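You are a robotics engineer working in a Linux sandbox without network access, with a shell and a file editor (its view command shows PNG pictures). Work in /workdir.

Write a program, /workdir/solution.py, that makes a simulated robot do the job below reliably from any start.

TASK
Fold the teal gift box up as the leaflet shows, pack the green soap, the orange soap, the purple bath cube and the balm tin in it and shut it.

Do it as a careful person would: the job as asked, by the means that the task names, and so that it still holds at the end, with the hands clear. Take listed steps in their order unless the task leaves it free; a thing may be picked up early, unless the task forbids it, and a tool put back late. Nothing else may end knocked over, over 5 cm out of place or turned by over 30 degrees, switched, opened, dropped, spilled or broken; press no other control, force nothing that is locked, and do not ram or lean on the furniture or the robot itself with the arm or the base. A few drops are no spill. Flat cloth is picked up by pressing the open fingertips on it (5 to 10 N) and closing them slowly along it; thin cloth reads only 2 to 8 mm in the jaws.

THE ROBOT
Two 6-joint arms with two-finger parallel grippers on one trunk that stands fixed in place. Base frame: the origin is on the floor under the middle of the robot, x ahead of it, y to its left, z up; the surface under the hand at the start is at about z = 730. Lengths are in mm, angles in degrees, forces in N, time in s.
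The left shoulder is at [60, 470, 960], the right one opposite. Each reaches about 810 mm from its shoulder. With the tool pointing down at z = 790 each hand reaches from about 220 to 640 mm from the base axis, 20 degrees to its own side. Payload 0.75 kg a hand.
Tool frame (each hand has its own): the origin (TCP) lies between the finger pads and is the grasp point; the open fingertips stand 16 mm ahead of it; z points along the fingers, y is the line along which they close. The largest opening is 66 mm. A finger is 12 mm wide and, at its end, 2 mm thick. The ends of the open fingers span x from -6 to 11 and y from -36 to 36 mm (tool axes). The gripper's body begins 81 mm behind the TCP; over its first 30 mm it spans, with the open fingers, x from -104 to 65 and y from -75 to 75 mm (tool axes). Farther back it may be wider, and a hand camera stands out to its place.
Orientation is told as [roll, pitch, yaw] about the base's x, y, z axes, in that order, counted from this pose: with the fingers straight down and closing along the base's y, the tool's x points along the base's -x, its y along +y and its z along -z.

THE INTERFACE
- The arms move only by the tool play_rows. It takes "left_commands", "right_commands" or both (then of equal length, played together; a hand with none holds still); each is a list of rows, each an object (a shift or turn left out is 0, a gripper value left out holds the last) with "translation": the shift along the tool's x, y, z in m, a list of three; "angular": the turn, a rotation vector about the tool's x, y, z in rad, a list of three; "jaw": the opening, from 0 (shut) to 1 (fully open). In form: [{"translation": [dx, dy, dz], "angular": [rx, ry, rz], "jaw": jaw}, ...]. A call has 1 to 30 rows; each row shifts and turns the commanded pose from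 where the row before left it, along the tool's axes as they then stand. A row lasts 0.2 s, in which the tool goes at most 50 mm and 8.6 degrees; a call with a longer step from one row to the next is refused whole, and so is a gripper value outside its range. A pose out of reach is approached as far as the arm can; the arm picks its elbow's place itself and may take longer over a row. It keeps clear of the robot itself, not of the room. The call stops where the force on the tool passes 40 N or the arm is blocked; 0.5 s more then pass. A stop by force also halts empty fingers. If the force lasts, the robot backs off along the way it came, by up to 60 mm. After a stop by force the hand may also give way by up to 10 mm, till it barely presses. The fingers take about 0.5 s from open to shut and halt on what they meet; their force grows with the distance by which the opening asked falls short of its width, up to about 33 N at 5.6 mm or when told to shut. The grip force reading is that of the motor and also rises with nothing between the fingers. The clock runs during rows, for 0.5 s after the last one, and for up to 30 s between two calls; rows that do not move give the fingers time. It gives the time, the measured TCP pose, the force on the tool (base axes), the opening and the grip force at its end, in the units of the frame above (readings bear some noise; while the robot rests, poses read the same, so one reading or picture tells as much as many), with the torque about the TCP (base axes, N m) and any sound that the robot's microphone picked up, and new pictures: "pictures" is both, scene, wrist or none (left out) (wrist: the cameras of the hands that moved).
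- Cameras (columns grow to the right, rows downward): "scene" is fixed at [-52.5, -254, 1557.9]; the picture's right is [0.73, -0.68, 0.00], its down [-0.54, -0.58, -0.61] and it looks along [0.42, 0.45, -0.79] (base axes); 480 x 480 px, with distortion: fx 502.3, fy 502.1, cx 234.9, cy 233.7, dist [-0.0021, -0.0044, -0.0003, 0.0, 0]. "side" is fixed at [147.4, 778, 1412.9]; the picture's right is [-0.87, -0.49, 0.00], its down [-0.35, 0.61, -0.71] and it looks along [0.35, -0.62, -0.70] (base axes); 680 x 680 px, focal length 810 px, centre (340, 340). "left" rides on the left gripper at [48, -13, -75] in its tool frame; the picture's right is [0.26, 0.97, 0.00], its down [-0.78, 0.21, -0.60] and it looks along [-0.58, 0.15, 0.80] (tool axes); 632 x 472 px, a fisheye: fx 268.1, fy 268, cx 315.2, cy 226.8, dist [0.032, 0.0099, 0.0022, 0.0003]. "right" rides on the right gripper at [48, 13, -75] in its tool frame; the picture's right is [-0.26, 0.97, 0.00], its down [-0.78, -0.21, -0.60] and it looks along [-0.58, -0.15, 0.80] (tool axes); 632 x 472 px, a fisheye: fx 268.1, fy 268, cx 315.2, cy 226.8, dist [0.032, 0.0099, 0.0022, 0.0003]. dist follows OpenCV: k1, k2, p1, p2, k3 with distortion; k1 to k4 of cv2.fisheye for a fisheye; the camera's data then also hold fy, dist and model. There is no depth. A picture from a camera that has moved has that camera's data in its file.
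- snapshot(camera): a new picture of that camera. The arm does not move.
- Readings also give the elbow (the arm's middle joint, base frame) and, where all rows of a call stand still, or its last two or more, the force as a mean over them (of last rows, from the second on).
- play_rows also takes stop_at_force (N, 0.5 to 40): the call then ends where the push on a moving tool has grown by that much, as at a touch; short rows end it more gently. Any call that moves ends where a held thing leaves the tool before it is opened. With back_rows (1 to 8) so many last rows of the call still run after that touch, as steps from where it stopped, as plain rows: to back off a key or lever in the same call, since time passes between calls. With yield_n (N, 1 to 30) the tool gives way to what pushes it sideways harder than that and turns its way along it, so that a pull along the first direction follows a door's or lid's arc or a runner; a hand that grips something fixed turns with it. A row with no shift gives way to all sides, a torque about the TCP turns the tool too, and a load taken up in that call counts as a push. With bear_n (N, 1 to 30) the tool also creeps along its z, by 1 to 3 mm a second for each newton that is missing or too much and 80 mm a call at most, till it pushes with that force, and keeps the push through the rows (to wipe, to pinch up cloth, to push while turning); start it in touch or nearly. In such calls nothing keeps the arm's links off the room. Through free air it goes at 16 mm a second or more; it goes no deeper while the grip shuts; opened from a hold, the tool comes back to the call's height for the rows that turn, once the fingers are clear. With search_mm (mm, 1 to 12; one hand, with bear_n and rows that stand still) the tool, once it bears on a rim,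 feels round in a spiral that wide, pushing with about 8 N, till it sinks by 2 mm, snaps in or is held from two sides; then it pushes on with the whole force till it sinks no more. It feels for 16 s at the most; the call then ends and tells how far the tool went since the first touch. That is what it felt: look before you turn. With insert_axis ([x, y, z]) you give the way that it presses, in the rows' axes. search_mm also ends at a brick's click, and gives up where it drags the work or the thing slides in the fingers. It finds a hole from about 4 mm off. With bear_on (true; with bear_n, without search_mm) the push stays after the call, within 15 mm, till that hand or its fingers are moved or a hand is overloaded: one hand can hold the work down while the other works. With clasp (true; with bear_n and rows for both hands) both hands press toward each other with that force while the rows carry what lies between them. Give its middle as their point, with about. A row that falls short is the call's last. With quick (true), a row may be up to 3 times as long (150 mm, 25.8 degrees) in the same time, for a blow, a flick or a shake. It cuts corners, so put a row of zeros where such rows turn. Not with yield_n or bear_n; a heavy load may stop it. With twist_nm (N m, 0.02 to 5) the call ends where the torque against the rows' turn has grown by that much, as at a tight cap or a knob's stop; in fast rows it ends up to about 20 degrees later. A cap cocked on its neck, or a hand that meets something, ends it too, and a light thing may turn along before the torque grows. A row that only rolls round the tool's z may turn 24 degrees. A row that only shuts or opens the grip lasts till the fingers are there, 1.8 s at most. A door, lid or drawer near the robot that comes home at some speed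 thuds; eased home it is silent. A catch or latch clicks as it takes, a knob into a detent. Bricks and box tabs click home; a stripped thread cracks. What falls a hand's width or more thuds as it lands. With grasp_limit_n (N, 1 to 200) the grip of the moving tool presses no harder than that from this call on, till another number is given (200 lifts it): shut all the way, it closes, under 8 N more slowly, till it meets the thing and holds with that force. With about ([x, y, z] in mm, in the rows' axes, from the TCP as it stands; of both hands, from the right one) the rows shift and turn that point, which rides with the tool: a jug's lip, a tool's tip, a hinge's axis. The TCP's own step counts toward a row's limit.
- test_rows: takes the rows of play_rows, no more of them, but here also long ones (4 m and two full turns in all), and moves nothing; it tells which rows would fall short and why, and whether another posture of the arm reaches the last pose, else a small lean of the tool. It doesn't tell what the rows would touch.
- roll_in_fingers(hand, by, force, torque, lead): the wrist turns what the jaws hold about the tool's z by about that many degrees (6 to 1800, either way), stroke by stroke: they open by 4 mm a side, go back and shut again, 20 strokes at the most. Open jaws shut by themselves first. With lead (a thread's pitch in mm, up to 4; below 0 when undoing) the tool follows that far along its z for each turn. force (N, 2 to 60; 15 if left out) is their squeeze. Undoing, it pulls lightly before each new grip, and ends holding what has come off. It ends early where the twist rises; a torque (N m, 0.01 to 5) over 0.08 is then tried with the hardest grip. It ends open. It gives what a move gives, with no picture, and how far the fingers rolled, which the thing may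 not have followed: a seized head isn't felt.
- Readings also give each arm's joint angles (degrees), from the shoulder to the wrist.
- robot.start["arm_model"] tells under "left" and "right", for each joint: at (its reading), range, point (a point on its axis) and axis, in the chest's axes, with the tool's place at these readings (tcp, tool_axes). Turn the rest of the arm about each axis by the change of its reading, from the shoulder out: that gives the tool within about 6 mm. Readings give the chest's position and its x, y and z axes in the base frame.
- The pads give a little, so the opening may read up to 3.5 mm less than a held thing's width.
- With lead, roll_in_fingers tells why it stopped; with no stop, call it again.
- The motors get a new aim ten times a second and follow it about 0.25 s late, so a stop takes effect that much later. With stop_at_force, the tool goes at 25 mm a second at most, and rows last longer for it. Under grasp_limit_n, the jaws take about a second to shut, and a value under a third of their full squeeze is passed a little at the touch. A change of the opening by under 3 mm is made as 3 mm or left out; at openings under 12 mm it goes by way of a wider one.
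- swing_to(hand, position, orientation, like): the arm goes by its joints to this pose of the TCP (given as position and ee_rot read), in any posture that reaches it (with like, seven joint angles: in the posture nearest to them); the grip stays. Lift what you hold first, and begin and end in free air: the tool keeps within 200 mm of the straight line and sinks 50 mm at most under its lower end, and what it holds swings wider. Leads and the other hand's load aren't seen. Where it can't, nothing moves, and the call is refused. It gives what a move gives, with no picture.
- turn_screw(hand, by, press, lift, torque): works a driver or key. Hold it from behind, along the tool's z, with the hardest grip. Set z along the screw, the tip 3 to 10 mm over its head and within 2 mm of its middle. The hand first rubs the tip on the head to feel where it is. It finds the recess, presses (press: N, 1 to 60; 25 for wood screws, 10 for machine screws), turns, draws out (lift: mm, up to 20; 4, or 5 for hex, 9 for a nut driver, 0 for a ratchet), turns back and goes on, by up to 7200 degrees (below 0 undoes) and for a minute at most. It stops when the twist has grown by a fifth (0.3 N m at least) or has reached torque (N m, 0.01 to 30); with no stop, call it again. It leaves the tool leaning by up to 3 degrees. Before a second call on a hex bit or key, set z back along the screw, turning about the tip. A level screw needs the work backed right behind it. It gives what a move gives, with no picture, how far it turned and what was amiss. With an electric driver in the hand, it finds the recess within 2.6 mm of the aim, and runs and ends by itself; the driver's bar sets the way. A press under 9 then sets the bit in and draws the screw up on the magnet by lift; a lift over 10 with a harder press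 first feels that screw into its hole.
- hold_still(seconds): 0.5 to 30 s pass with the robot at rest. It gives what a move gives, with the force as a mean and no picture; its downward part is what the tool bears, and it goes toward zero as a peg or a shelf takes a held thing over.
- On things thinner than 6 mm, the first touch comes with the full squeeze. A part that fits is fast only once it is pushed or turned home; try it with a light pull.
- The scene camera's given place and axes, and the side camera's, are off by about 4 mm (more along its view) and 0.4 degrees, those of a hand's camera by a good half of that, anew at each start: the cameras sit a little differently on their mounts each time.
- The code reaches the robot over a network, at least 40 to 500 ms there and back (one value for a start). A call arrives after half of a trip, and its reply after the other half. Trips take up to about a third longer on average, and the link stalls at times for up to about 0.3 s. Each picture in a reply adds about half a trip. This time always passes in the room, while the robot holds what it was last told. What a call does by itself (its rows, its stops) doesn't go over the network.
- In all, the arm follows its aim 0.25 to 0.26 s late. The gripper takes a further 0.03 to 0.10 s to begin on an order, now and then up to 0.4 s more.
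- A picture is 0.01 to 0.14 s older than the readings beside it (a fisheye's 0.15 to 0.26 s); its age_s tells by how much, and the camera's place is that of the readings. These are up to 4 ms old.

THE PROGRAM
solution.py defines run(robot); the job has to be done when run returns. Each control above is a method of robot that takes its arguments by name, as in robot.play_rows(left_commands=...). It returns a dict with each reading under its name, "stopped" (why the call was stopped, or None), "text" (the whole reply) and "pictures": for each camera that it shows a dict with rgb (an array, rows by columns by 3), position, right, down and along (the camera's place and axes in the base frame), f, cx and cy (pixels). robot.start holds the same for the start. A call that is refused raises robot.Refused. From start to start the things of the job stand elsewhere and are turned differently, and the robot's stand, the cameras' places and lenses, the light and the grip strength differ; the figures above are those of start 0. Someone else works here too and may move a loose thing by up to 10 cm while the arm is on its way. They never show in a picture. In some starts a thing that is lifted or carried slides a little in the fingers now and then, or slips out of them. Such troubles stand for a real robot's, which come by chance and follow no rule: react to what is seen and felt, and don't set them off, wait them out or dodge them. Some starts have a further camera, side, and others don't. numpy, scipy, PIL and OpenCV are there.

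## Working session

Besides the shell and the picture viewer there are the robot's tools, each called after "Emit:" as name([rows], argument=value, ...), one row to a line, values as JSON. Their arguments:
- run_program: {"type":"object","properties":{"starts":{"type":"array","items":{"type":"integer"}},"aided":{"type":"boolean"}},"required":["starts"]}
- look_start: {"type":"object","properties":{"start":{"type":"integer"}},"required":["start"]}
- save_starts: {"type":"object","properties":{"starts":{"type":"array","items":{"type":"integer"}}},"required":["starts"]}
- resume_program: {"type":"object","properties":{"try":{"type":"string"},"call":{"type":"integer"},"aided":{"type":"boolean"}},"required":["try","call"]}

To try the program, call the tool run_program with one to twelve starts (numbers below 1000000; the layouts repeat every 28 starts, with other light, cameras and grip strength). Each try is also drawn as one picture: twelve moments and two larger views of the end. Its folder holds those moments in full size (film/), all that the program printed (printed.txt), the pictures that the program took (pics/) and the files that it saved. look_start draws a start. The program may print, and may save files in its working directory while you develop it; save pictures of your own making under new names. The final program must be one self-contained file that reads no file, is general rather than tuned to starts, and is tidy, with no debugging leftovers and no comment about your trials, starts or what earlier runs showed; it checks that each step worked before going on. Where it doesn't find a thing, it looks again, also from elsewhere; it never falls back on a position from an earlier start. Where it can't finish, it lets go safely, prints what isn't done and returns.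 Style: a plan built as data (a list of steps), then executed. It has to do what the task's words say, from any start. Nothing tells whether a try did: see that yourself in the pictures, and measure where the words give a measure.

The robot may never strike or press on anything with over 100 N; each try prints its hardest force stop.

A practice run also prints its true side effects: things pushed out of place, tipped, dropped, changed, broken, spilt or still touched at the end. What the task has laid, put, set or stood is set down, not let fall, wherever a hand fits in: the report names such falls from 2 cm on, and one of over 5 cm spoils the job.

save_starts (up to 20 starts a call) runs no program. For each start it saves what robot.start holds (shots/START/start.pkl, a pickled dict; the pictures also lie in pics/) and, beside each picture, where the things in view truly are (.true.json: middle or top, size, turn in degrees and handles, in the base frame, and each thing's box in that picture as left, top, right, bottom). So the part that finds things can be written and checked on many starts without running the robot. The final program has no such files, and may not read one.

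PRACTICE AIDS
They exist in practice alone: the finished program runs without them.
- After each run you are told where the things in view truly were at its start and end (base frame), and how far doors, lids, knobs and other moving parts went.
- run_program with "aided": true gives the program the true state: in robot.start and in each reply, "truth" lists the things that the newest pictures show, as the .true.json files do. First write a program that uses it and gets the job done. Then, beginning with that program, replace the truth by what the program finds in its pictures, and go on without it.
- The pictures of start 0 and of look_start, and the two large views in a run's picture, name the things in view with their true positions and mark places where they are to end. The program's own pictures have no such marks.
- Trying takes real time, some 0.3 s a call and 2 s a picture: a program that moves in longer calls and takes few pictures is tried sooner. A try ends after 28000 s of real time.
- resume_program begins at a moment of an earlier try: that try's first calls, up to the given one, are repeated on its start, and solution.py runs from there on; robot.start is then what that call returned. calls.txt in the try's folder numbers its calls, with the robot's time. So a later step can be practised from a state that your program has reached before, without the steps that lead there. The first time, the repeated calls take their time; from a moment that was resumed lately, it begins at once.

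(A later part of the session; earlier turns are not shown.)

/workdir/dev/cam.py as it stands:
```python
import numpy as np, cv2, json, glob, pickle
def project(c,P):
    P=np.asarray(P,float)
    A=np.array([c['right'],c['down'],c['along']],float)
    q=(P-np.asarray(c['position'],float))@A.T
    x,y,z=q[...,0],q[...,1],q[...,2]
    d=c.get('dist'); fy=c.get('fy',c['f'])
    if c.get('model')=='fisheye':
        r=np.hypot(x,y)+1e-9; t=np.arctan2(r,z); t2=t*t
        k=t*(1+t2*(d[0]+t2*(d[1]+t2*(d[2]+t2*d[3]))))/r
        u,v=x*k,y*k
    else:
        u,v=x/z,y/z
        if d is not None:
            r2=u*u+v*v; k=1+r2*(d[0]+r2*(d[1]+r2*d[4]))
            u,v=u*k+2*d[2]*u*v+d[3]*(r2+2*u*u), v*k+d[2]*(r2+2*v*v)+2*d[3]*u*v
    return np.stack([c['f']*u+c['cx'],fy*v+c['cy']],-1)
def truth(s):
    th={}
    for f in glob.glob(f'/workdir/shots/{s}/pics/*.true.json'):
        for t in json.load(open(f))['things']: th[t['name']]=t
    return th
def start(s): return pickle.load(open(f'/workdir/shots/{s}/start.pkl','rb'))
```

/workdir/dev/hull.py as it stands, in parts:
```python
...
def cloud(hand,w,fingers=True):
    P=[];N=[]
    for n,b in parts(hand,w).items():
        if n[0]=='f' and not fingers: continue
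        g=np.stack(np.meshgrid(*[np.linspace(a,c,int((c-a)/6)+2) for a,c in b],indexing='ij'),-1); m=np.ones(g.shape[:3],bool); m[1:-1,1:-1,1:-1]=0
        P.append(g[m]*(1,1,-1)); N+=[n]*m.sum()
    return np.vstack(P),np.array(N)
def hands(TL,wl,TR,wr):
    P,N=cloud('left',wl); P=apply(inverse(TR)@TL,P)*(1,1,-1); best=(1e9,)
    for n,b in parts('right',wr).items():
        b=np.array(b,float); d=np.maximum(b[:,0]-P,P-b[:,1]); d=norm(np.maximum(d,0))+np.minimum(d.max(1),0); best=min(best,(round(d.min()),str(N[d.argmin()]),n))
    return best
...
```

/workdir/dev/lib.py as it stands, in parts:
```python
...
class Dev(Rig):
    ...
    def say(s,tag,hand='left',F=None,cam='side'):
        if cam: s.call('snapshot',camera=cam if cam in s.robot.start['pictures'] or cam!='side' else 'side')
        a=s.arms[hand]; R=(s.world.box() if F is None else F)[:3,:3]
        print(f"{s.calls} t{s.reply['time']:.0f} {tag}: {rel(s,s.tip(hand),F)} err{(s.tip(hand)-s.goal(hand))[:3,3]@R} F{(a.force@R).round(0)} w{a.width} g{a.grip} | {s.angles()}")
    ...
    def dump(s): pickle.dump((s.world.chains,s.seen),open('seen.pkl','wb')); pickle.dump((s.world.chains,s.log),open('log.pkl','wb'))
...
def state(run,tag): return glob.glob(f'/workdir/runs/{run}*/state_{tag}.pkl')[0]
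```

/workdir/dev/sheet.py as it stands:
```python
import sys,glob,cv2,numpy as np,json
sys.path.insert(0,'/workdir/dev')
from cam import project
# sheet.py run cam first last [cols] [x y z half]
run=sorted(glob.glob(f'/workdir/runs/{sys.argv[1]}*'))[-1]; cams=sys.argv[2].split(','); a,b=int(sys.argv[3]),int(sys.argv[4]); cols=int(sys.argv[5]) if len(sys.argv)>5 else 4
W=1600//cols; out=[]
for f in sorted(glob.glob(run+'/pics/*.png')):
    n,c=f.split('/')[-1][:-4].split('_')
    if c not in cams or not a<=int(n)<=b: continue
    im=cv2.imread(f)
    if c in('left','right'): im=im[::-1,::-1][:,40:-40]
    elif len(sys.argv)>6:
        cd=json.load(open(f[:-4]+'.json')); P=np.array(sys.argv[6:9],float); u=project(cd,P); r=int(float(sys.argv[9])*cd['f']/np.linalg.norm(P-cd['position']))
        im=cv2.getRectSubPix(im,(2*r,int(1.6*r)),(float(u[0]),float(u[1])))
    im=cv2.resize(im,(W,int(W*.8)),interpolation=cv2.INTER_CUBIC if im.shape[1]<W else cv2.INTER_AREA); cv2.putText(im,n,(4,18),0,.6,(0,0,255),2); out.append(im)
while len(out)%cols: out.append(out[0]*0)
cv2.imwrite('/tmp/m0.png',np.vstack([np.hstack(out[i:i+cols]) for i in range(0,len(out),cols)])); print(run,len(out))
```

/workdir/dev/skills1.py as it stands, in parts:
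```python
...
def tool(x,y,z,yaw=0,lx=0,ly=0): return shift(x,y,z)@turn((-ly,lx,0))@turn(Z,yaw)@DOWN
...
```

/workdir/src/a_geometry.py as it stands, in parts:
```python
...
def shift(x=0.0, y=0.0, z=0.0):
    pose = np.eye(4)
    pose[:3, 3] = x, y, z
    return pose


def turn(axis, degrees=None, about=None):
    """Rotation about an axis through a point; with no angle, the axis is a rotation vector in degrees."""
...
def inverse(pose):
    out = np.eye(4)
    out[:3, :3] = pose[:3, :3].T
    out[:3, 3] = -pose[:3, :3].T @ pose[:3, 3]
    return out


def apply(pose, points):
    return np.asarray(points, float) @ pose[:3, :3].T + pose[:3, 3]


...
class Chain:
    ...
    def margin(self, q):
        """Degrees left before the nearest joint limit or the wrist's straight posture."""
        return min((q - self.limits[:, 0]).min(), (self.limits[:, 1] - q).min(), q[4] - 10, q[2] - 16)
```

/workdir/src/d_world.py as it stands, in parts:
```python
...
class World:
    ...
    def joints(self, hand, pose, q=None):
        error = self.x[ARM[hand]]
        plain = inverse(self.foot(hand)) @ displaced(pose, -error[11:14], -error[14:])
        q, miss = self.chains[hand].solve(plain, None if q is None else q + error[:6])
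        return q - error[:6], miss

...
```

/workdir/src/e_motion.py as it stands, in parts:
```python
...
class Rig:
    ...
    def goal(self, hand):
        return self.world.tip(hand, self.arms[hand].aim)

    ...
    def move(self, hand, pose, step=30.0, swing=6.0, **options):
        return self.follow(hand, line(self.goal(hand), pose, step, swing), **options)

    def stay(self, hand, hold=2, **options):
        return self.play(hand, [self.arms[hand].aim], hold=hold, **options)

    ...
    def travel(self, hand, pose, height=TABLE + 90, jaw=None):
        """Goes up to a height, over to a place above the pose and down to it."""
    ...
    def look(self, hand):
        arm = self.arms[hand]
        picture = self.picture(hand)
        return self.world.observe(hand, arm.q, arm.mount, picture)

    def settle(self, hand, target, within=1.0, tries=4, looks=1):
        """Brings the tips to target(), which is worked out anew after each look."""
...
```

Emit:
resume_program(try="027_start19", call=418, aided=true)

```text
start 19: the program ran to its end; ended at 699 s after 25 calls; force stops 0; side effects: none; picture: runs/032_start19/film.png
truly, at the start (base frame, mm): teal gift box middle [380.0, 225.0, 731.0], turned -8.0 degrees; green soap middle [463.0, -88.0, 747.0], turned -146.0 degrees; teal gift box inside top [380.0, 226.0, 732.0], turned -8.0 degrees; orange soap middle [346.0, -58.0, 747.0], turned -153.0 degrees; purple bath cube middle [388.0, -131.0, 747.0], turned -144.0 degrees; balm tin middle [421.0, -15.0, 747.0], turned -150.0 degrees; teal gift box front wall middle [368.0, 139.0, 731.0], turned to -0.0 degrees (shut 90.0, open 0.0); teal gift box wall top middle [364.0, 110.0, 731.0], turned to -0.0 degrees (shut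 90.0, open 0.0); teal gift box inner wall middle [360.0, 81.0, 731.0], turned to 0.0 degrees (shut 90.0, open 0.0); teal gift box right front ear middle [485.0, 123.0, 731.0], turned to -0.0 degrees (shut 90.0, open 0.0); teal gift box right side middle [497.0, 209.0, 731.0], turned to -0.0 degrees (shut 90.0, open 0.0); teal gift box left front ear middle [251.0, 155.0, 731.0], turned to -0.0 degrees (shut 90.0, open 0.0); teal gift box left side middle [263.0, 241.0, 731.0], turned to -0.0 degrees (shut 90.0, open 0.0); teal gift box back wall middle [392.0, 311.0, 731.0], turned to -0.0 degrees (shut 90.0, open 0.0); bamboo soap board middle [404.0, -73.0, 734.0], turned -150.0 degrees; teal gift box right back ear middle [508.0, 294.0, 731.0], turned to 0.0 degrees (shut 90.0, open 0.0)
truly, at the end (base frame, mm): teal gift box middle [397.0, 257.0, 731.0], turned -34.0 degrees; green soap middle [463.0, -88.0, 747.0], turned -146.0 degrees; teal gift box inside top [397.0, 258.0, 732.0], turned -34.0 degrees; orange soap middle [346.0, -58.0, 747.0], turned -153.0 degrees; purple bath cube middle [388.0, -131.0, 747.0], turned -144.0 degrees; balm tin middle [421.0, -15.0, 747.0], turned -150.0 degrees; teal gift box front wall middle [350.0, 187.0, 743.0], turned to 27.3 degrees (shut 90.0, open 0.0); teal gift box right front ear middle [416.0, 163.0, 762.0], turned to 69.6 degrees (shut 90.0, open 0.0); teal gift box inner wall middle [341.0, 173.0, 783.0], turned to 77.8 degrees (shut 90.0, open 0.0); teal gift box wall top middle [336.0, 165.0, 757.0], turned to 9.8 degrees (shut 90.0, open 0.0); teal gift box right side middle [476.0, 204.0, 758.0], turned to 81.1 degrees (shut 90.0, open 0.0); teal gift box left side middle [319.0, 308.0, 758.0], turned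 to 85.9 degrees (shut 90.0, open 0.0); teal gift box right back ear middle [485.0, 269.0, 762.0], turned to 86.2 degrees (shut 90.0, open 0.0); teal gift box left back ear middle [375.0, 341.0, 760.0], turned to 87.2 degrees (shut 90.0, open 0.0); teal gift box back wall middle [445.0, 329.0, 731.0], turned to -0.2 degrees (shut 90.0, open 0.0); bamboo soap board middle [404.0, -73.0, 734.0], turned -150.0 degrees
truly, parts that move: teal gift box front wall turns from 90 (shut) to 0 (open) degrees: -0 at the start, -0 to 90.4 on the way, 27.3 at the end; teal gift box wall top turns from 90 (shut) to 0 (open) degrees: -0 at the start, -0 to 25.3 on the way, 9.8 at the end; teal gift box inner wall turns from 90 (shut) to 0 (open) degrees: 0 at the start, 0 to 132.9 on the way, 77.8 at the end; teal gift box right front ear turns from 90 (shut) to 0 (open) degrees: -0 at the start, -0 to 88.4 on the way, 69.6 at the end; teal gift box right side turns from 90 (shut) to 0 (open) degrees: -0 at the start, -0 to 90.6 on the way, 81.1 at the end; teal gift box left front ear turns from 90 (shut) to 0 (open) degrees: -0 at the start, -0 to 89.9 on the way, 86.8 at the end; teal gift box left side turns from 90 (shut) to 0 (open) degrees: -0 at the start, -0 to 90.6 on the way, 85.9 at the end; teal gift box back wall turns from 90 (shut) to 0 (open) degrees: -0 at the start, -1.3 to -0 on the way, -0.2 at the end
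20 t674 rolled: [-25.8 -48.6  51.8] [57.6 10.9 17.3] err[-0.8  2.9 12.1] F[0. 1. 2.] w30.0 g0.4 | rs=86 ls=88 rfe=87 lfe=87 rbe=86 lbe=87 fw=53 wt=11 iw=86 (llw=1) box 347 246 731 y-8 t0
['truth', 'pictures']
422 t677 press 6: [-25.4 -52.   40. ] [56.7 10.5 17.3] err[-0.4 -0.6  7.2] F[ -7. -14.  11.] w30.7 g2.7 | rs=90 ls=90 rfe=88 lfe=88 rbe=86 lbe=87 fw=45 wt=13 iw=107 (llw=1) box 348 247 731 y-8 t0
['truth', 'pictures']
424 t679 press 12: [-25.  -51.6  39.4] [56.8 10.2 17.4] err[ 0.  -0.1  6.6] F[-3. -9. 16.] w31.4 g4.1 | rs=90 ls=90 rfe=88 lfe=88 rbe=86 lbe=87 fw=45 wt=13 iw=107 (llw=1) box 348 247 731 y-8 t0
['truth', 'pictures']
426 t681 press 18: [-24.8 -52.5  38.3] [56.6  9.6 17.8] err[ 0.2 -1.   5.6] F[-0. -5. 20.] w32.9 g7.7 | rs=90 ls=90 rfe=88 lfe=88 rbe=86 lbe=87 fw=44 wt=13 iw=107 bw=-1 (llw=1) box 348 247 732 y-8 t1
429 t684 left near: [40.3 -2.  26. ] [-0.8 27.8 89.5] err[ 2.2 -1.9  4. ] F[-8.  3.  3.] w0.0 g20.5 | rs=91 ls=91 rfe=88 lfe=88 rbe=86 lbe=87 fw=44 wt=14 iw=107 bw=-1 (llw=1) box 348 248 733 y-8 t2
['truth', 'pictures']
431 t687 left pushed: [ 46.  -18.2  15.4] [-0.4 27.5 91.2] err[ 8.  11.8  1.4] F[-7. 21.  5.] w0.0 g20.4 | rs=90 ls=91 rfe=88 lfe=88 rbe=86 lbe=87 fw=44 wt=15 iw=106 bw=-1 (llw=1) box 350 248 734 y-9 t3
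['truth', 'pictures']
433 t689 left pushed: [ 39.7 -44.6  11.8] [-0.4 28.2 89.7] err[ 1.7 -2.6  5.7] F[-6.  6.  5.] w0.0 g20.2 | rs=82 ls=86 rfe=64 lfe=87 rbe=86 lbe=87 fw=20 wt=10 iw=83 bw=-1 (llw=1) box 387 253 732 y-29 t1
['truth', 'pictures']
435 t691 left pushed: [ 40.7 -52.9   9.9] [-0.6 28.3 89.8] err[ 2.7 -2.8  5.9] F[-5.  6.  6.] w0.0 g20.4 | rs=83 ls=86 rfe=61 lfe=87 rbe=86 lbe=87 fw=13 wt=10 iw=84 bw=-1 (llw=1) box 394 246 732 y-33 t1
437 t693 left harder: [ 39.5 -59.   11.2] [-0.6 28.7 89.7] err[ 1.5 -9.   7.2] F[-7.  5.  4.] w0.0 g20.7 | rs=82 ls=86 rfe=59 lfe=87 rbe=86 lbe=87 fw=14 wt=10 iw=86 bw=-1 (llw=1) box 396 244 732 y-35 t1
439 t695 left off: [ 40.6 -21.7  13.7] [-0.7 28.1 89.7] err[ 2.5 -1.7  5.7] F[ 8. -5. -7.] w0.0 g20.4 | rs=81 ls=86 rfe=70 lfe=87 rbe=86 lbe=87 fw=27 wt=10 iw=78 (llw=1) box 397 257 731 y-34 t0
441 t697 right up: [-25.3 -53.5  45.7] [56.5 11.2 16.8] err[-0.3 -2.1 -2. ] F[ 7. 16. -8.] w31.4 g0.0 | rs=81 ls=86 rfe=70 lfe=87 rbe=86 lbe=87 fw=27 wt=10 iw=78 (llw=1) box 397 257 731 y-34 t0
443 t699 away: [ -21.2 -100.3   98.8] [56.9 11.1 16.9] err[-1.2  0.9  1.1] F[ 7. 13. -6.] w31.4 g0.0 | rs=81 ls=86 rfe=70 lfe=87 rbe=86 lbe=87 fw=27 wt=10 iw=78 (llw=1) box 397 257 731 y-34 t0
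```

```bash
cd /workdir; cut -c1-220 runs/032_start19/printed.txt | head -8; python3 dev/sheet.py 032 side 470 620 4 340 170 770 130
```

```text
resumed 418
420 t674 rolled: [-25.8 -48.6  51.8] [57.6 10.9 17.3] err[-0.8  2.9 12.1] F[0. 1. 2.] w30.0 g0.4 | rs=86 ls=88 rfe=87 lfe=87 rbe=86 lbe=87 fw=53 wt=11 iw=86 (llw=1) box 347 246 731 y-8 t0
['truth', 'pictures']
422 t677 press 6: [-25.4 -52.   40. ] [56.7 10.5 17.3] err[-0.4 -0.6  7.2] F[ -7. -14.  11.] w30.7 g2.7 | rs=90 ls=90 rfe=88 lfe=88 rbe=86 lbe=87 fw=45 wt=13 iw=107 (llw=1) box 348 247 731 y-8 t0
['truth', 'pictures']
424 t679 press 12: [-25.  -51.6  39.4] [56.8 10.2 17.4] err[ 0.  -0.1  6.6] F[-3. -9. 16.] w31.4 g4.1 | rs=90 ls=90 rfe=88 lfe=88 rbe=86 lbe=87 fw=45 wt=13 iw=107 (llw=1) box 348 247 731 y-8 t0
['truth', 'pictures']
426 t681 press 18: [-24.8 -52.5  38.3] [56.6  9.6 17.8] err[ 0.2 -1.   5.6] F[-0. -5. 20.] w32.9 g7.7 | rs=90 ls=90 rfe=88 lfe=88 rbe=86 lbe=87 fw=44 wt=13 iw=107 bw=-1 (llw=1) box 348 247 732 y-8 t1
/workdir/runs/032_start19 16
```

View /tmp/m0.png

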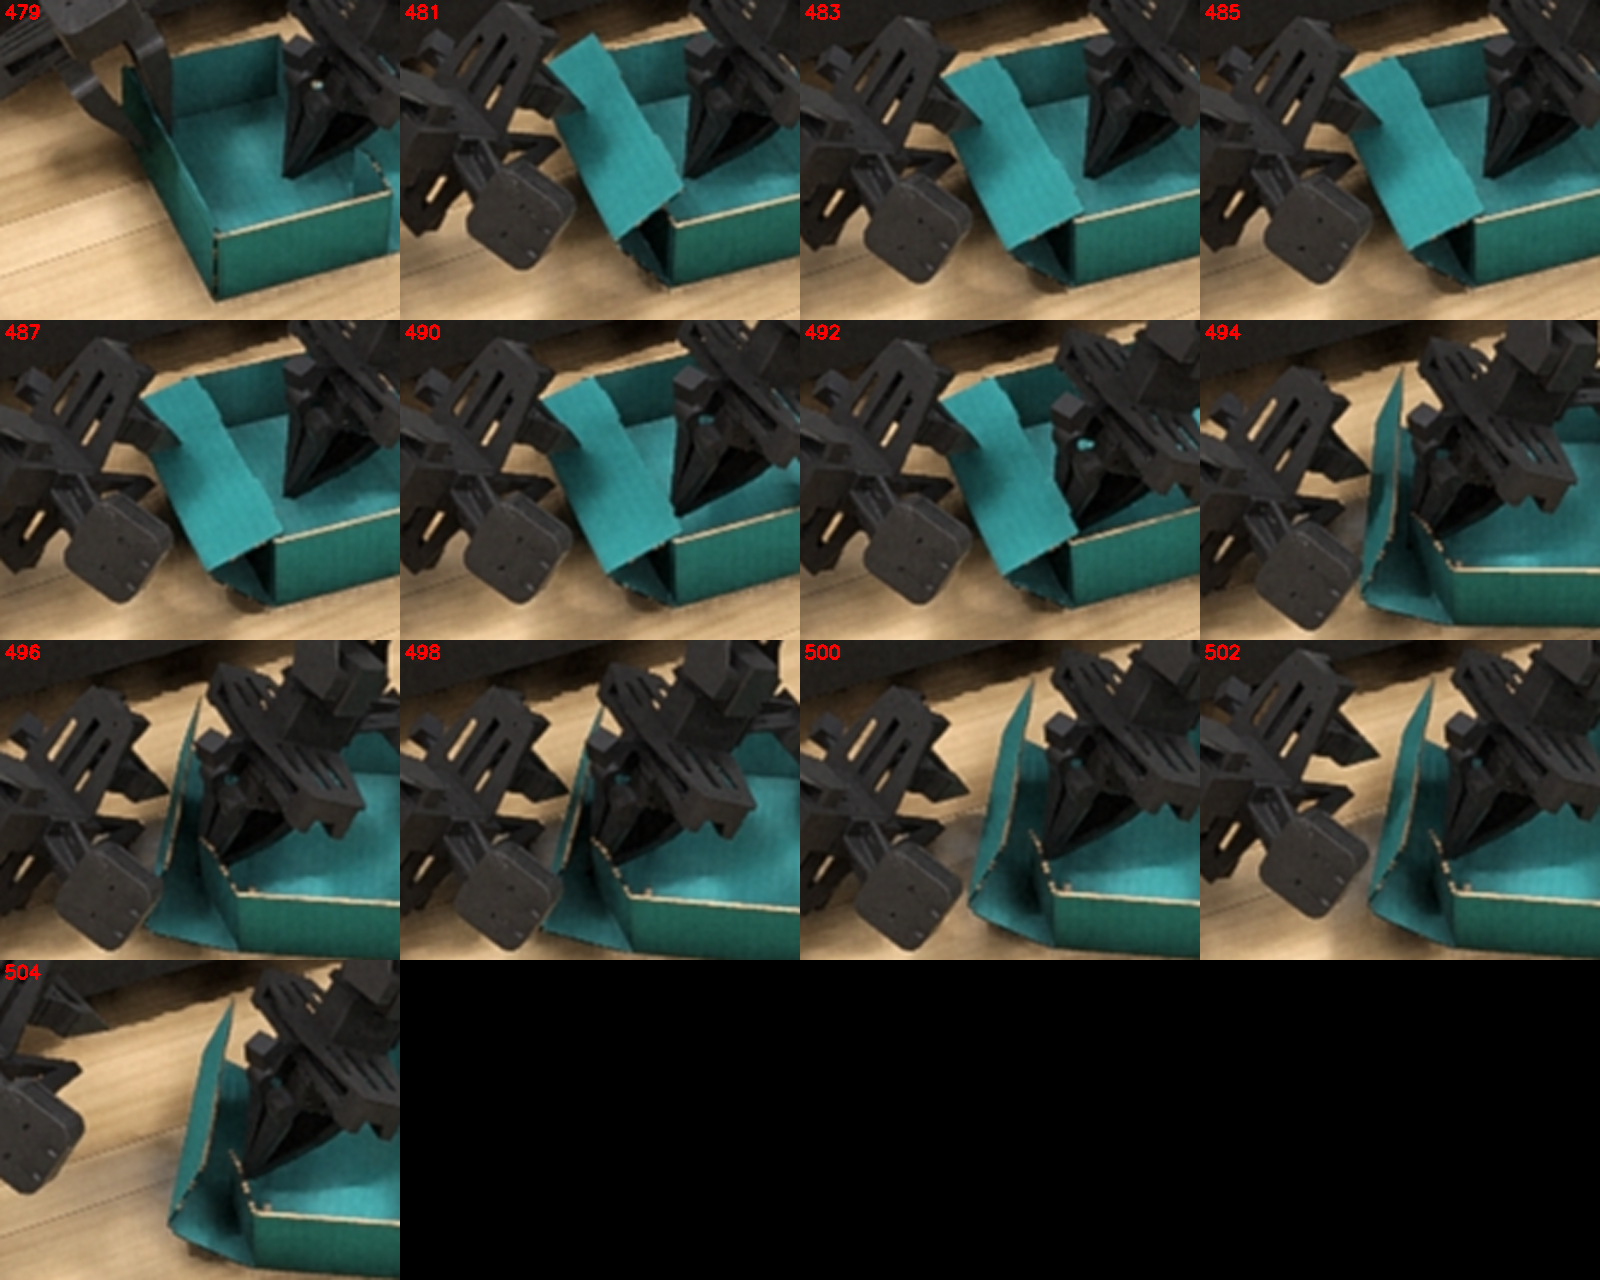

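```bash
cd /workdir; cat > /tmp/t.py <<'E'
import sys; sys.path.insert(0,'/workdir/dev')
from hull import *
d=pickle.load(open(state('028','i'),'rb')); w=d['world']; B=w.box(); TR=inverse(B)@w.tip(R,d['arms'][R].q)
res=[]
for yaw in(90,-90,60,120):
  for ly in(10,18,25):
    for lx in(-10,0,10,20):
      for s in(55,75):
        T=tool(s,-55,56,yaw,lx,ly); q,m=w.joints(L,B@T)
        if m<.5 and w.chains[L].margin(q)>2: res.append((hands(T,0,TR,5),yaw,ly,lx,s))
for r in sorted(res)[::-1][:14]: print(r)
E
python3 /tmp/t.py
```

```text
((27, 'stalk', 'block'), 60, 25, 20, 75)
((23, 'rail', 'block'), 60, 18, 20, 75)
((9, 'stalk', 'block'), 60, 25, 20, 55)
((9, 'stalk', 'block'), 60, 25, 10, 75)
((9, 'rail', 'block'), 60, 10, 20, 75)
((8, 'stalk', 'block'), 60, 18, 20, 55)
((8, 'stalk', 'block'), 60, 18, 10, 75)
((4, 'rail', 'block'), 90, 25, 20, 75)
((2, 'rail', 'block'), 90, 25, 20, 55)
((2, 'rail', 'block'), 90, 25, 10, 75)
((2, 'rail', 'block'), 90, 25, 0, 75)
((1, 'rail', 'block'), 60, 10, 20, 55)
((1, 'rail', 'block'), 60, 10, 10, 75)
((0, 'rail', 'block'), 90, 25, 10, 55)
```

```bash
cd /workdir; cat > /tmp/t.py <<'E'
import sys; sys.path.insert(0,'/workdir/dev')
from hull import *
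d=pickle.load(open(state('028','i'),'rb')); w=d['world']; B=w.box(); TR=inverse(B)@w.tip(R,d['arms'][R].q)
for ly in(15,22):
    for lx in(0,10):
      for s in(45,60,75):
        T=tool(s,-55,56,90,lx,ly)@shift(0,-34,0); q,m=w.joints(L,B@T)
        print(ly,lx,s,hands(T,66,TR,5),round(m),round(w.chains[L].margin(q)))
E
python3 /tmp/t.py
cat > solution.py <<'E'
import sys; sys.path.insert(0,'/workdir/dev')
from skills2 import *
def run(robot):
    g=Dev(robot,state('028','i')); w=g.world
    try:
        T=g.goal(R); g.move(R,shift(z=-4)@T,push=-12*Z,hold=2); g.say('down',R)
        g.move(R,g.tip(R),push=-3*Z,hold=2); g.stay(R,jaw=12,hold=2,push=-3*Z); g.stay(R,jaw=6.5,hold=3,push=-3*Z); g.say('eased',R)
        P=tool(72,-56,54,90,6,20)@shift(0,-34,0); w.x[:2]+=(-3,-5)
        g.travel(L,w.box()@shift(10,30,40)@P,jaw=OPEN,height=TABLE+150); g.look(L); print(w.x[:3]); g.settle(L,lambda:w.box()@shift(z=12)@P,within=1.3,looks=0); g.say('above')
        for f in(5,12,18,24):
            g.move(L,w.box()@P,push=-f*Z,finger=34,hold=4); print([k for k in g.reply if not k.startswith(('left','right'))][5:]); g.say(f'press {f}')
        g.stay(R,jaw=0,hold=3,grasp_limit_n=8,push=-3*Z); g.say('squeeze',R)
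        g.stay(R,jaw=20,hold=2,grasp_limit_n=200); g.say('open',R)
        g.move(L,shift(z=5)@g.tip(L),step=3,hold=1); g.move(L,shift(0,40,50)@g.goal(L));  g.say('left off',R)
        g.move(R,shift(-20,0,70)@g.goal(R)); g.say('away',R)
    finally: g.dump()
E
python3 dev/mock.py 19 runs/028_start19/state_i.pkl 2>&1| tail -2 | cut -c1-100
```

```text
15 0 45 (-12, 'rail', 'block') 0 32
15 0 60 (-10, 'rail', 'block') 0 30
15 0 75 (-9, 'rail', 'block') 0 28
15 10 45 (-11, 'rail', 'block') 0 26
15 10 60 (-9, 'rail', 'block') 0 23
15 10 75 (1, 'rail', 'block') 0 21
22 0 45 (-2, 'rail', 'block') 0 33
22 0 60 (0, 'rail', 'block') 0 31
22 0 75 (2, 'rail', 'block') 0 29
22 10 45 (0, 'rail', 'block') 0 27
22 10 60 (2, 'rail', 'block') 0 25
22 10 75 (4, 'rail', 'block') 0 23
457 t26 left off: [-35.9 -62.5  -4.7] [  0.4 -17.4   1.3] err[-4.4 -0.9 -2.4] F[0. 0. 0.] w20.0 g0.0
459 t27 away: [-55.3 -62.3  81.3] [  1.4 -17.6   0.9] err[-3.8  1.3 13.6] F[0. 0. 0.] w20.0 g0.0 | (
```

```bash
cd /workdir; cat > /tmp/t.py <<'E'
import sys; sys.path.insert(0,'/workdir/dev')
from hull import *
d=pickle.load(open(state('028','i'),'rb')); w=d['world']; B=w.box(); TR=inverse(B)@w.tip(R,d['arms'][R].q)
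TR=turn(Y,-11,TR[:3,3])@TR; print(w.joints(R,B@TR), apply(B@TR,cloud(R,5)[0])[:,0].min())
for ly in(15,22):
    for lx in(0,10):
      for s in(45,60,75):
        T=tool(s,-55,56,90,lx,ly)@shift(0,-34,0); q,m=w.joints(L,B@T)
        print(ly,lx,s,hands(T,66,TR,5),round(m),round(w.chains[L].margin(q)))
E
python3 /tmp/t.py
sed -i 's/g.say(.eased.,R)/g.move(R,turn(w.box()[:3,1],-11,g.goal(R)[:3,3])@g.goal(R),swing=3,hold=1); g.say("eased",R)/; s/tool(72,-56,54,90,6,20)/tool(72,-56,54,90,8,18)/' solution.py
python3 dev/mock.py 19 runs/028_start19/state_i.pkl 2>&1| tail -2 | cut -c1-100
```

```text
(array([ 77.4,  61. ,  48.9, -32.8,  63.8,  94.3]), np.float64(0.0011767113099430244)) 145.31295262951434
15 0 45 (-6, 'rail', 'block') 0 32
15 0 60 (1, 'rail', 'block') 0 30
15 0 75 (10, 'rail', 'block') 0 28
15 10 45 (2, 'rail', 'block') 0 26
15 10 60 (17, 'rail', 'block') 0 23
15 10 75 (32, 'rail', 'block') 0 21
22 0 45 (4, 'rail', 'block') 0 33
22 0 60 (7, 'rail', 'block') 0 31
22 0 75 (14, 'rail', 'block') 0 29
22 10 45 (8, 'rail', 'block') 0 27
22 10 60 (19, 'rail', 'block') 0 25
22 10 75 (33, 'rail', 'block') 0 23
458 t28 left off: [-34.4 -62.6  -4.4] [  0.1 -28.8   1.3] err[-2.8 -1.  -2.1] F[0. 0. 0.] w20.0 g0.0
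460 t29 away: [-55.  -62.7  80.8] [  1.2 -28.6   0.7] err[-3.6  0.9 13.1] F[0. 0. 0.] w20.0 g0.0 | (
```

Emit:
resume_program(try="028_start19", call=430, aided=true)

```text
start 19: the program ran to its end; ended at 723 s after 31 calls; force stops 0; side effects: none; picture: runs/033_start19/film.png
truly, at the start (base frame, mm): teal gift box middle [380.0, 225.0, 731.0], turned -8.0 degrees; green soap middle [463.0, -88.0, 747.0], turned -146.0 degrees; teal gift box inside top [380.0, 226.0, 732.0], turned -8.0 degrees; orange soap middle [346.0, -58.0, 747.0], turned -153.0 degrees; purple bath cube middle [388.0, -131.0, 747.0], turned -144.0 degrees; balm tin middle [421.0, -15.0, 747.0], turned -150.0 degrees; teal gift box front wall middle [368.0, 139.0, 731.0], turned to -0.0 degrees (shut 90.0, open 0.0); teal gift box wall top middle [364.0, 110.0, 731.0], turned to -0.0 degrees (shut 90.0, open 0.0); teal gift box inner wall middle [360.0, 81.0, 731.0], turned to 0.0 degrees (shut 90.0, open 0.0); teal gift box right front ear middle [485.0, 123.0, 731.0], turned to -0.0 degrees (shut 90.0, open 0.0); teal gift box right side middle [497.0, 209.0, 731.0], turned to -0.0 degrees (shut 90.0, open 0.0); teal gift box left front ear middle [251.0, 155.0, 731.0], turned to -0.0 degrees (shut 90.0, open 0.0); teal gift box left side middle [263.0, 241.0, 731.0], turned to -0.0 degrees (shut 90.0, open 0.0); teal gift box back wall middle [392.0, 311.0, 731.0], turned to -0.0 degrees (shut 90.0, open 0.0); bamboo soap board middle [404.0, -73.0, 734.0], turned -150.0 degrees; teal gift box right back ear middle [508.0, 294.0, 731.0], turned to 0.0 degrees (shut 90.0, open 0.0)
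truly, at the end (base frame, mm): teal gift box middle [331.0, 149.0, 731.0], turned -3.0 degrees; green soap middle [463.0, -88.0, 747.0], turned -146.0 degrees; teal gift box inside top [331.0, 150.0, 732.0], turned -3.0 degrees; orange soap middle [346.0, -58.0, 747.0], turned -153.0 degrees; purple bath cube middle [388.0, -131.0, 747.0], turned -144.0 degrees; balm tin middle [421.0, -15.0, 747.0], turned -150.0 degrees; teal gift box wall top middle [327.0, 91.0, 785.0], turned to 90.3 degrees (shut 90.0, open 0.0); teal gift box left front ear middle [265.0, 95.0, 758.0], turned to 89.6 degrees (shut 90.0, open 0.0); teal gift box right side middle [422.0, 144.0, 758.0], turned to 89.3 degrees (shut 90.0, open 0.0); teal gift box inner wall middle [328.0, 94.0, 758.0], turned to 88.9 degrees (shut 90.0, open 0.0); teal gift box front wall middle [327.0, 89.0, 758.0], turned to 89.5 degrees (shut 90.0, open 0.0); teal gift box left side middle [239.0, 154.0, 758.0], turned to 89.3 degrees (shut 90.0, open 0.0); teal gift box right back ear middle [397.0, 205.0, 758.0], turned to 84.4 degrees (shut 90.0, open 0.0); teal gift box left back ear middle [271.0, 211.0, 758.0], turned to 86.5 degrees (shut 90.0, open 0.0); teal gift box back wall middle [335.0, 236.0, 731.0], turned to 0.0 degrees (shut 90.0, open 0.0); teal gift box right lid wing middle [448.0, 316.0, 731.0], turned to 0.4 degrees (shut 90.0, open 0.0)
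truly, parts that move: teal gift box front wall turns from 90 (shut) to 0 (open) degrees: -0 at the start, -0 to 90.5 on the way, 89.5 at the end; teal gift box wall top turns from 90 (shut) to 0 (open) degrees: -0 at the start, -0 to 91 on the way, 90.3 at the end; teal gift box inner wall turns from 90 (shut) to 0 (open) degrees: 0 at the start, 0 to 126.8 on the way, 88.9 at the end; teal gift box right front ear turns from 90 (shut) to 0 (open) degrees: -0 at the start, -0 to 90 on the way, 89.9 at the end; teal gift box right side turns from 90 (shut) to 0 (open) degrees: -0 at the start, -0 to 89.3 on the way, 89.3 at the end; teal gift box left front ear turns from 90 (shut) to 0 (open) degrees: -0 at the start, -0 to 90 on the way, 89.6 at the end; teal gift box left side turns from 90 (shut) to 0 (open) degrees: -0 at the start, -0 to 89.3 on the way, 89.3 at the end; teal gift box back wall turns from 90 (shut) to 0 (open) degrees: -0 at the start, -2.5 to 0.1 on the way, 0 at the end
resumed 430
432 t687 down: [-26.8 -55.8  33.2] [  3.7 -19.8  -0.3] err[-1.7  1.6 13. ] F[ 0. -1. 20.] w5.2 g25.8 | rs=89 ls=89 rfe=90 lfe=90 rbe=84 lbe=87 fw=90 wt=54 iw=126 bw=-2 (lid=-1) (llw=1) box 333 151 734 y-5 t3
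437 t695 eased: [-26.9 -56.9  34.4] [  3.6 -30.9   0.3] err[-0.1 -1.1  1.3] F[0. 1. 0.] w5.5 g14.5 | rs=89 ls=89 rfe=90 lfe=90 rbe=84 lbe=87 fw=90 wt=53 iw=126 bw=-2 (lid=-1) (llw=1) box 331 151 735 y-3 t3
[333.5 143.5  -2.8]
444 t707 above: [105.2 -57.3  61.9] [ 8.1 18.  91. ] err[-0.4 -0.6  0.5] F[-3.  2.  1.] w65.5 g0.1 | rs=89 ls=89 (rfe=90) lfe=90 rbe=84 lbe=86 fw=90 wt=53 iw=126 bw=-2 (lid=-1) (llw=1) box 331 151 734 y-3 t3
['truth', 'pictures']
446 t710 press 5: [104.5 -56.6  52.3] [ 8.7 18.1 91.5] err[-1.2  0.1  2.9] F[ 2. -1. 14.] w65.9 g1.5 | rs=89 ls=89 (rfe=90) lfe=90 rbe=84 lbe=86 fw=90 wt=57 iw=120 bw=-2 (lid=-1) (llw=1) box 331 149 733 y-4 t2
['truth', 'pictures']
448 t712 press 12: [104.6 -56.   51.2] [ 8.6 18.1 91.3] err[-1.   0.7  1.8] F[ 5. -3. 20.] w65.9 g1.0 | rs=89 ls=89 (rfe=90) lfe=90 rbe=84 lbe=86 fw=90 wt=73 iw=107 bw=-2 (lid=-1) (llw=1) box 331 149 733 y-3 t2
['truth', 'pictures']
450 t714 press 18: [104.7 -55.9  51.2] [ 8.7 18.1 91.5] err[-1.   0.8  1.8] F[ 0. -1. 25.] w65.9 g0.9 | rs=89 ls=89 (rfe=90) lfe=90 rbe=84 lbe=86 fw=90 wt=73 iw=107 bw=-2 (lid=-1) (llw=1) box 331 149 733 y-3 t2
['truth', 'pictures']
452 t715 press 24: [104.8 -55.6  51. ] [ 8.4 17.9 91.7] err[-0.8  1.2  1.6] F[-2. -0. 27.] w65.9 g1.0 | rs=89 ls=89 (rfe=90) lfe=90 rbe=84 lbe=86 fw=90 wt=78 iw=102 bw=-2 (lid=-1) (llw=1) box 331 149 733 y-3 t2
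!! 453 None {'heard': 'click, click'}
454 t717 squeeze: [-32.4 -56.4  31.3] [  3.  -30.7  -2.3] err[-1.4 -2.8 -1.8] F[-0. -4.  2.] w5.9 g9.0 | rs=89 ls=89 (rfe=90) lfe=90 rbe=84 lbe=86 fw=90 wt=89 iw=92 bw=-1 (lid=-1) (llw=1) box 331 149 732 y-3 t1
456 t718 open: [-32.4 -55.9  33.4] [  3.  -30.6  -2.6] err[-1.4 -2.2  0.3] F[ -2. -16.   2.] w20.0 g0.1 | rs=89 ls=89 (rfe=90) lfe=90 rbe=84 lbe=86 fw=90 wt=91 iw=90 (lid=-1) (llw=1) box 331 149 731 y-3 t0
459 t721 left off: [-32.4 -55.3  33.9] [  3.1 -30.6  -2.6] err[-1.4 -1.7  0.8] F[ -2. -13.   1.] w20.0 g0.0 | rs=89 ls=89 (rfe=90) lfe=90 rbe=84 lbe=86 fw=90 wt=90 iw=89 (lid=-1) (llw=1) box 331 149 731 y-3 t0
461 t723 away: [-52.8 -56.4 100.1] [  3.  -30.4  -2.5] err[-1.8 -1.7 -3. ] F[ 2.  7. -5.] w20.0 g0.0 | rs=89 ls=89 (rfe=90) lfe=90 rbe=84 lbe=86 fw=90 wt=90 iw=89 (lid=-1) (llw=1) box 331 149 731 y-3 t0
```

```bash
cd /workdir; cut -c1-220 runs/033_start19/printed.txt | head -9; python3 dev/sheet.py 033 side 470 620 4 340 110 770 130
```

```text
resumed 430
432 t687 down: [-26.8 -55.8  33.2] [  3.7 -19.8  -0.3] err[-1.7  1.6 13. ] F[ 0. -1. 20.] w5.2 g25.8 | rs=89 ls=89 rfe=90 lfe=90 rbe=84 lbe=87 fw=90 wt=54 iw=126 bw=-2 (lid=-1) (llw=1) box 333 151 734 y-5 t3
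437 t695 eased: [-26.9 -56.9  34.4] [  3.6 -30.9   0.3] err[-0.1 -1.1  1.3] F[0. 1. 0.] w5.5 g14.5 | rs=89 ls=89 rfe=90 lfe=90 rbe=84 lbe=87 fw=90 wt=53 iw=126 bw=-2 (lid=-1) (llw=1) box 331 151 735 y-3 t3
[333.5 143.5  -2.8]
444 t707 above: [105.2 -57.3  61.9] [ 8.1 18.  91. ] err[-0.4 -0.6  0.5] F[-3.  2.  1.] w65.5 g0.1 | rs=89 ls=89 (rfe=90) lfe=90 rbe=84 lbe=86 fw=90 wt=53 iw=126 bw=-2 (lid=-1) (llw=1) box 331 151 734 y-3 t3
['truth', 'pictures']
446 t710 press 5: [104.5 -56.6  52.3] [ 8.7 18.1 91.5] err[-1.2  0.1  2.9] F[ 2. -1. 14.] w65.9 g1.5 | rs=89 ls=89 (rfe=90) lfe=90 rbe=84 lbe=86 fw=90 wt=57 iw=120 bw=-2 (lid=-1) (llw=1) box 331 149 733 y-4 t2
['truth', 'pictures']
448 t712 press 12: [104.6 -56.   51.2] [ 8.6 18.1 91.3] err[-1.   0.7  1.8] F[ 5. -3. 20.] w65.9 g1.0 | rs=89 ls=89 (rfe=90) lfe=90 rbe=84 lbe=86 fw=90 wt=73 iw=107 bw=-2 (lid=-1) (llw=1) box 331 149 733 y-3 t2
/workdir/runs/033_start19 12
```

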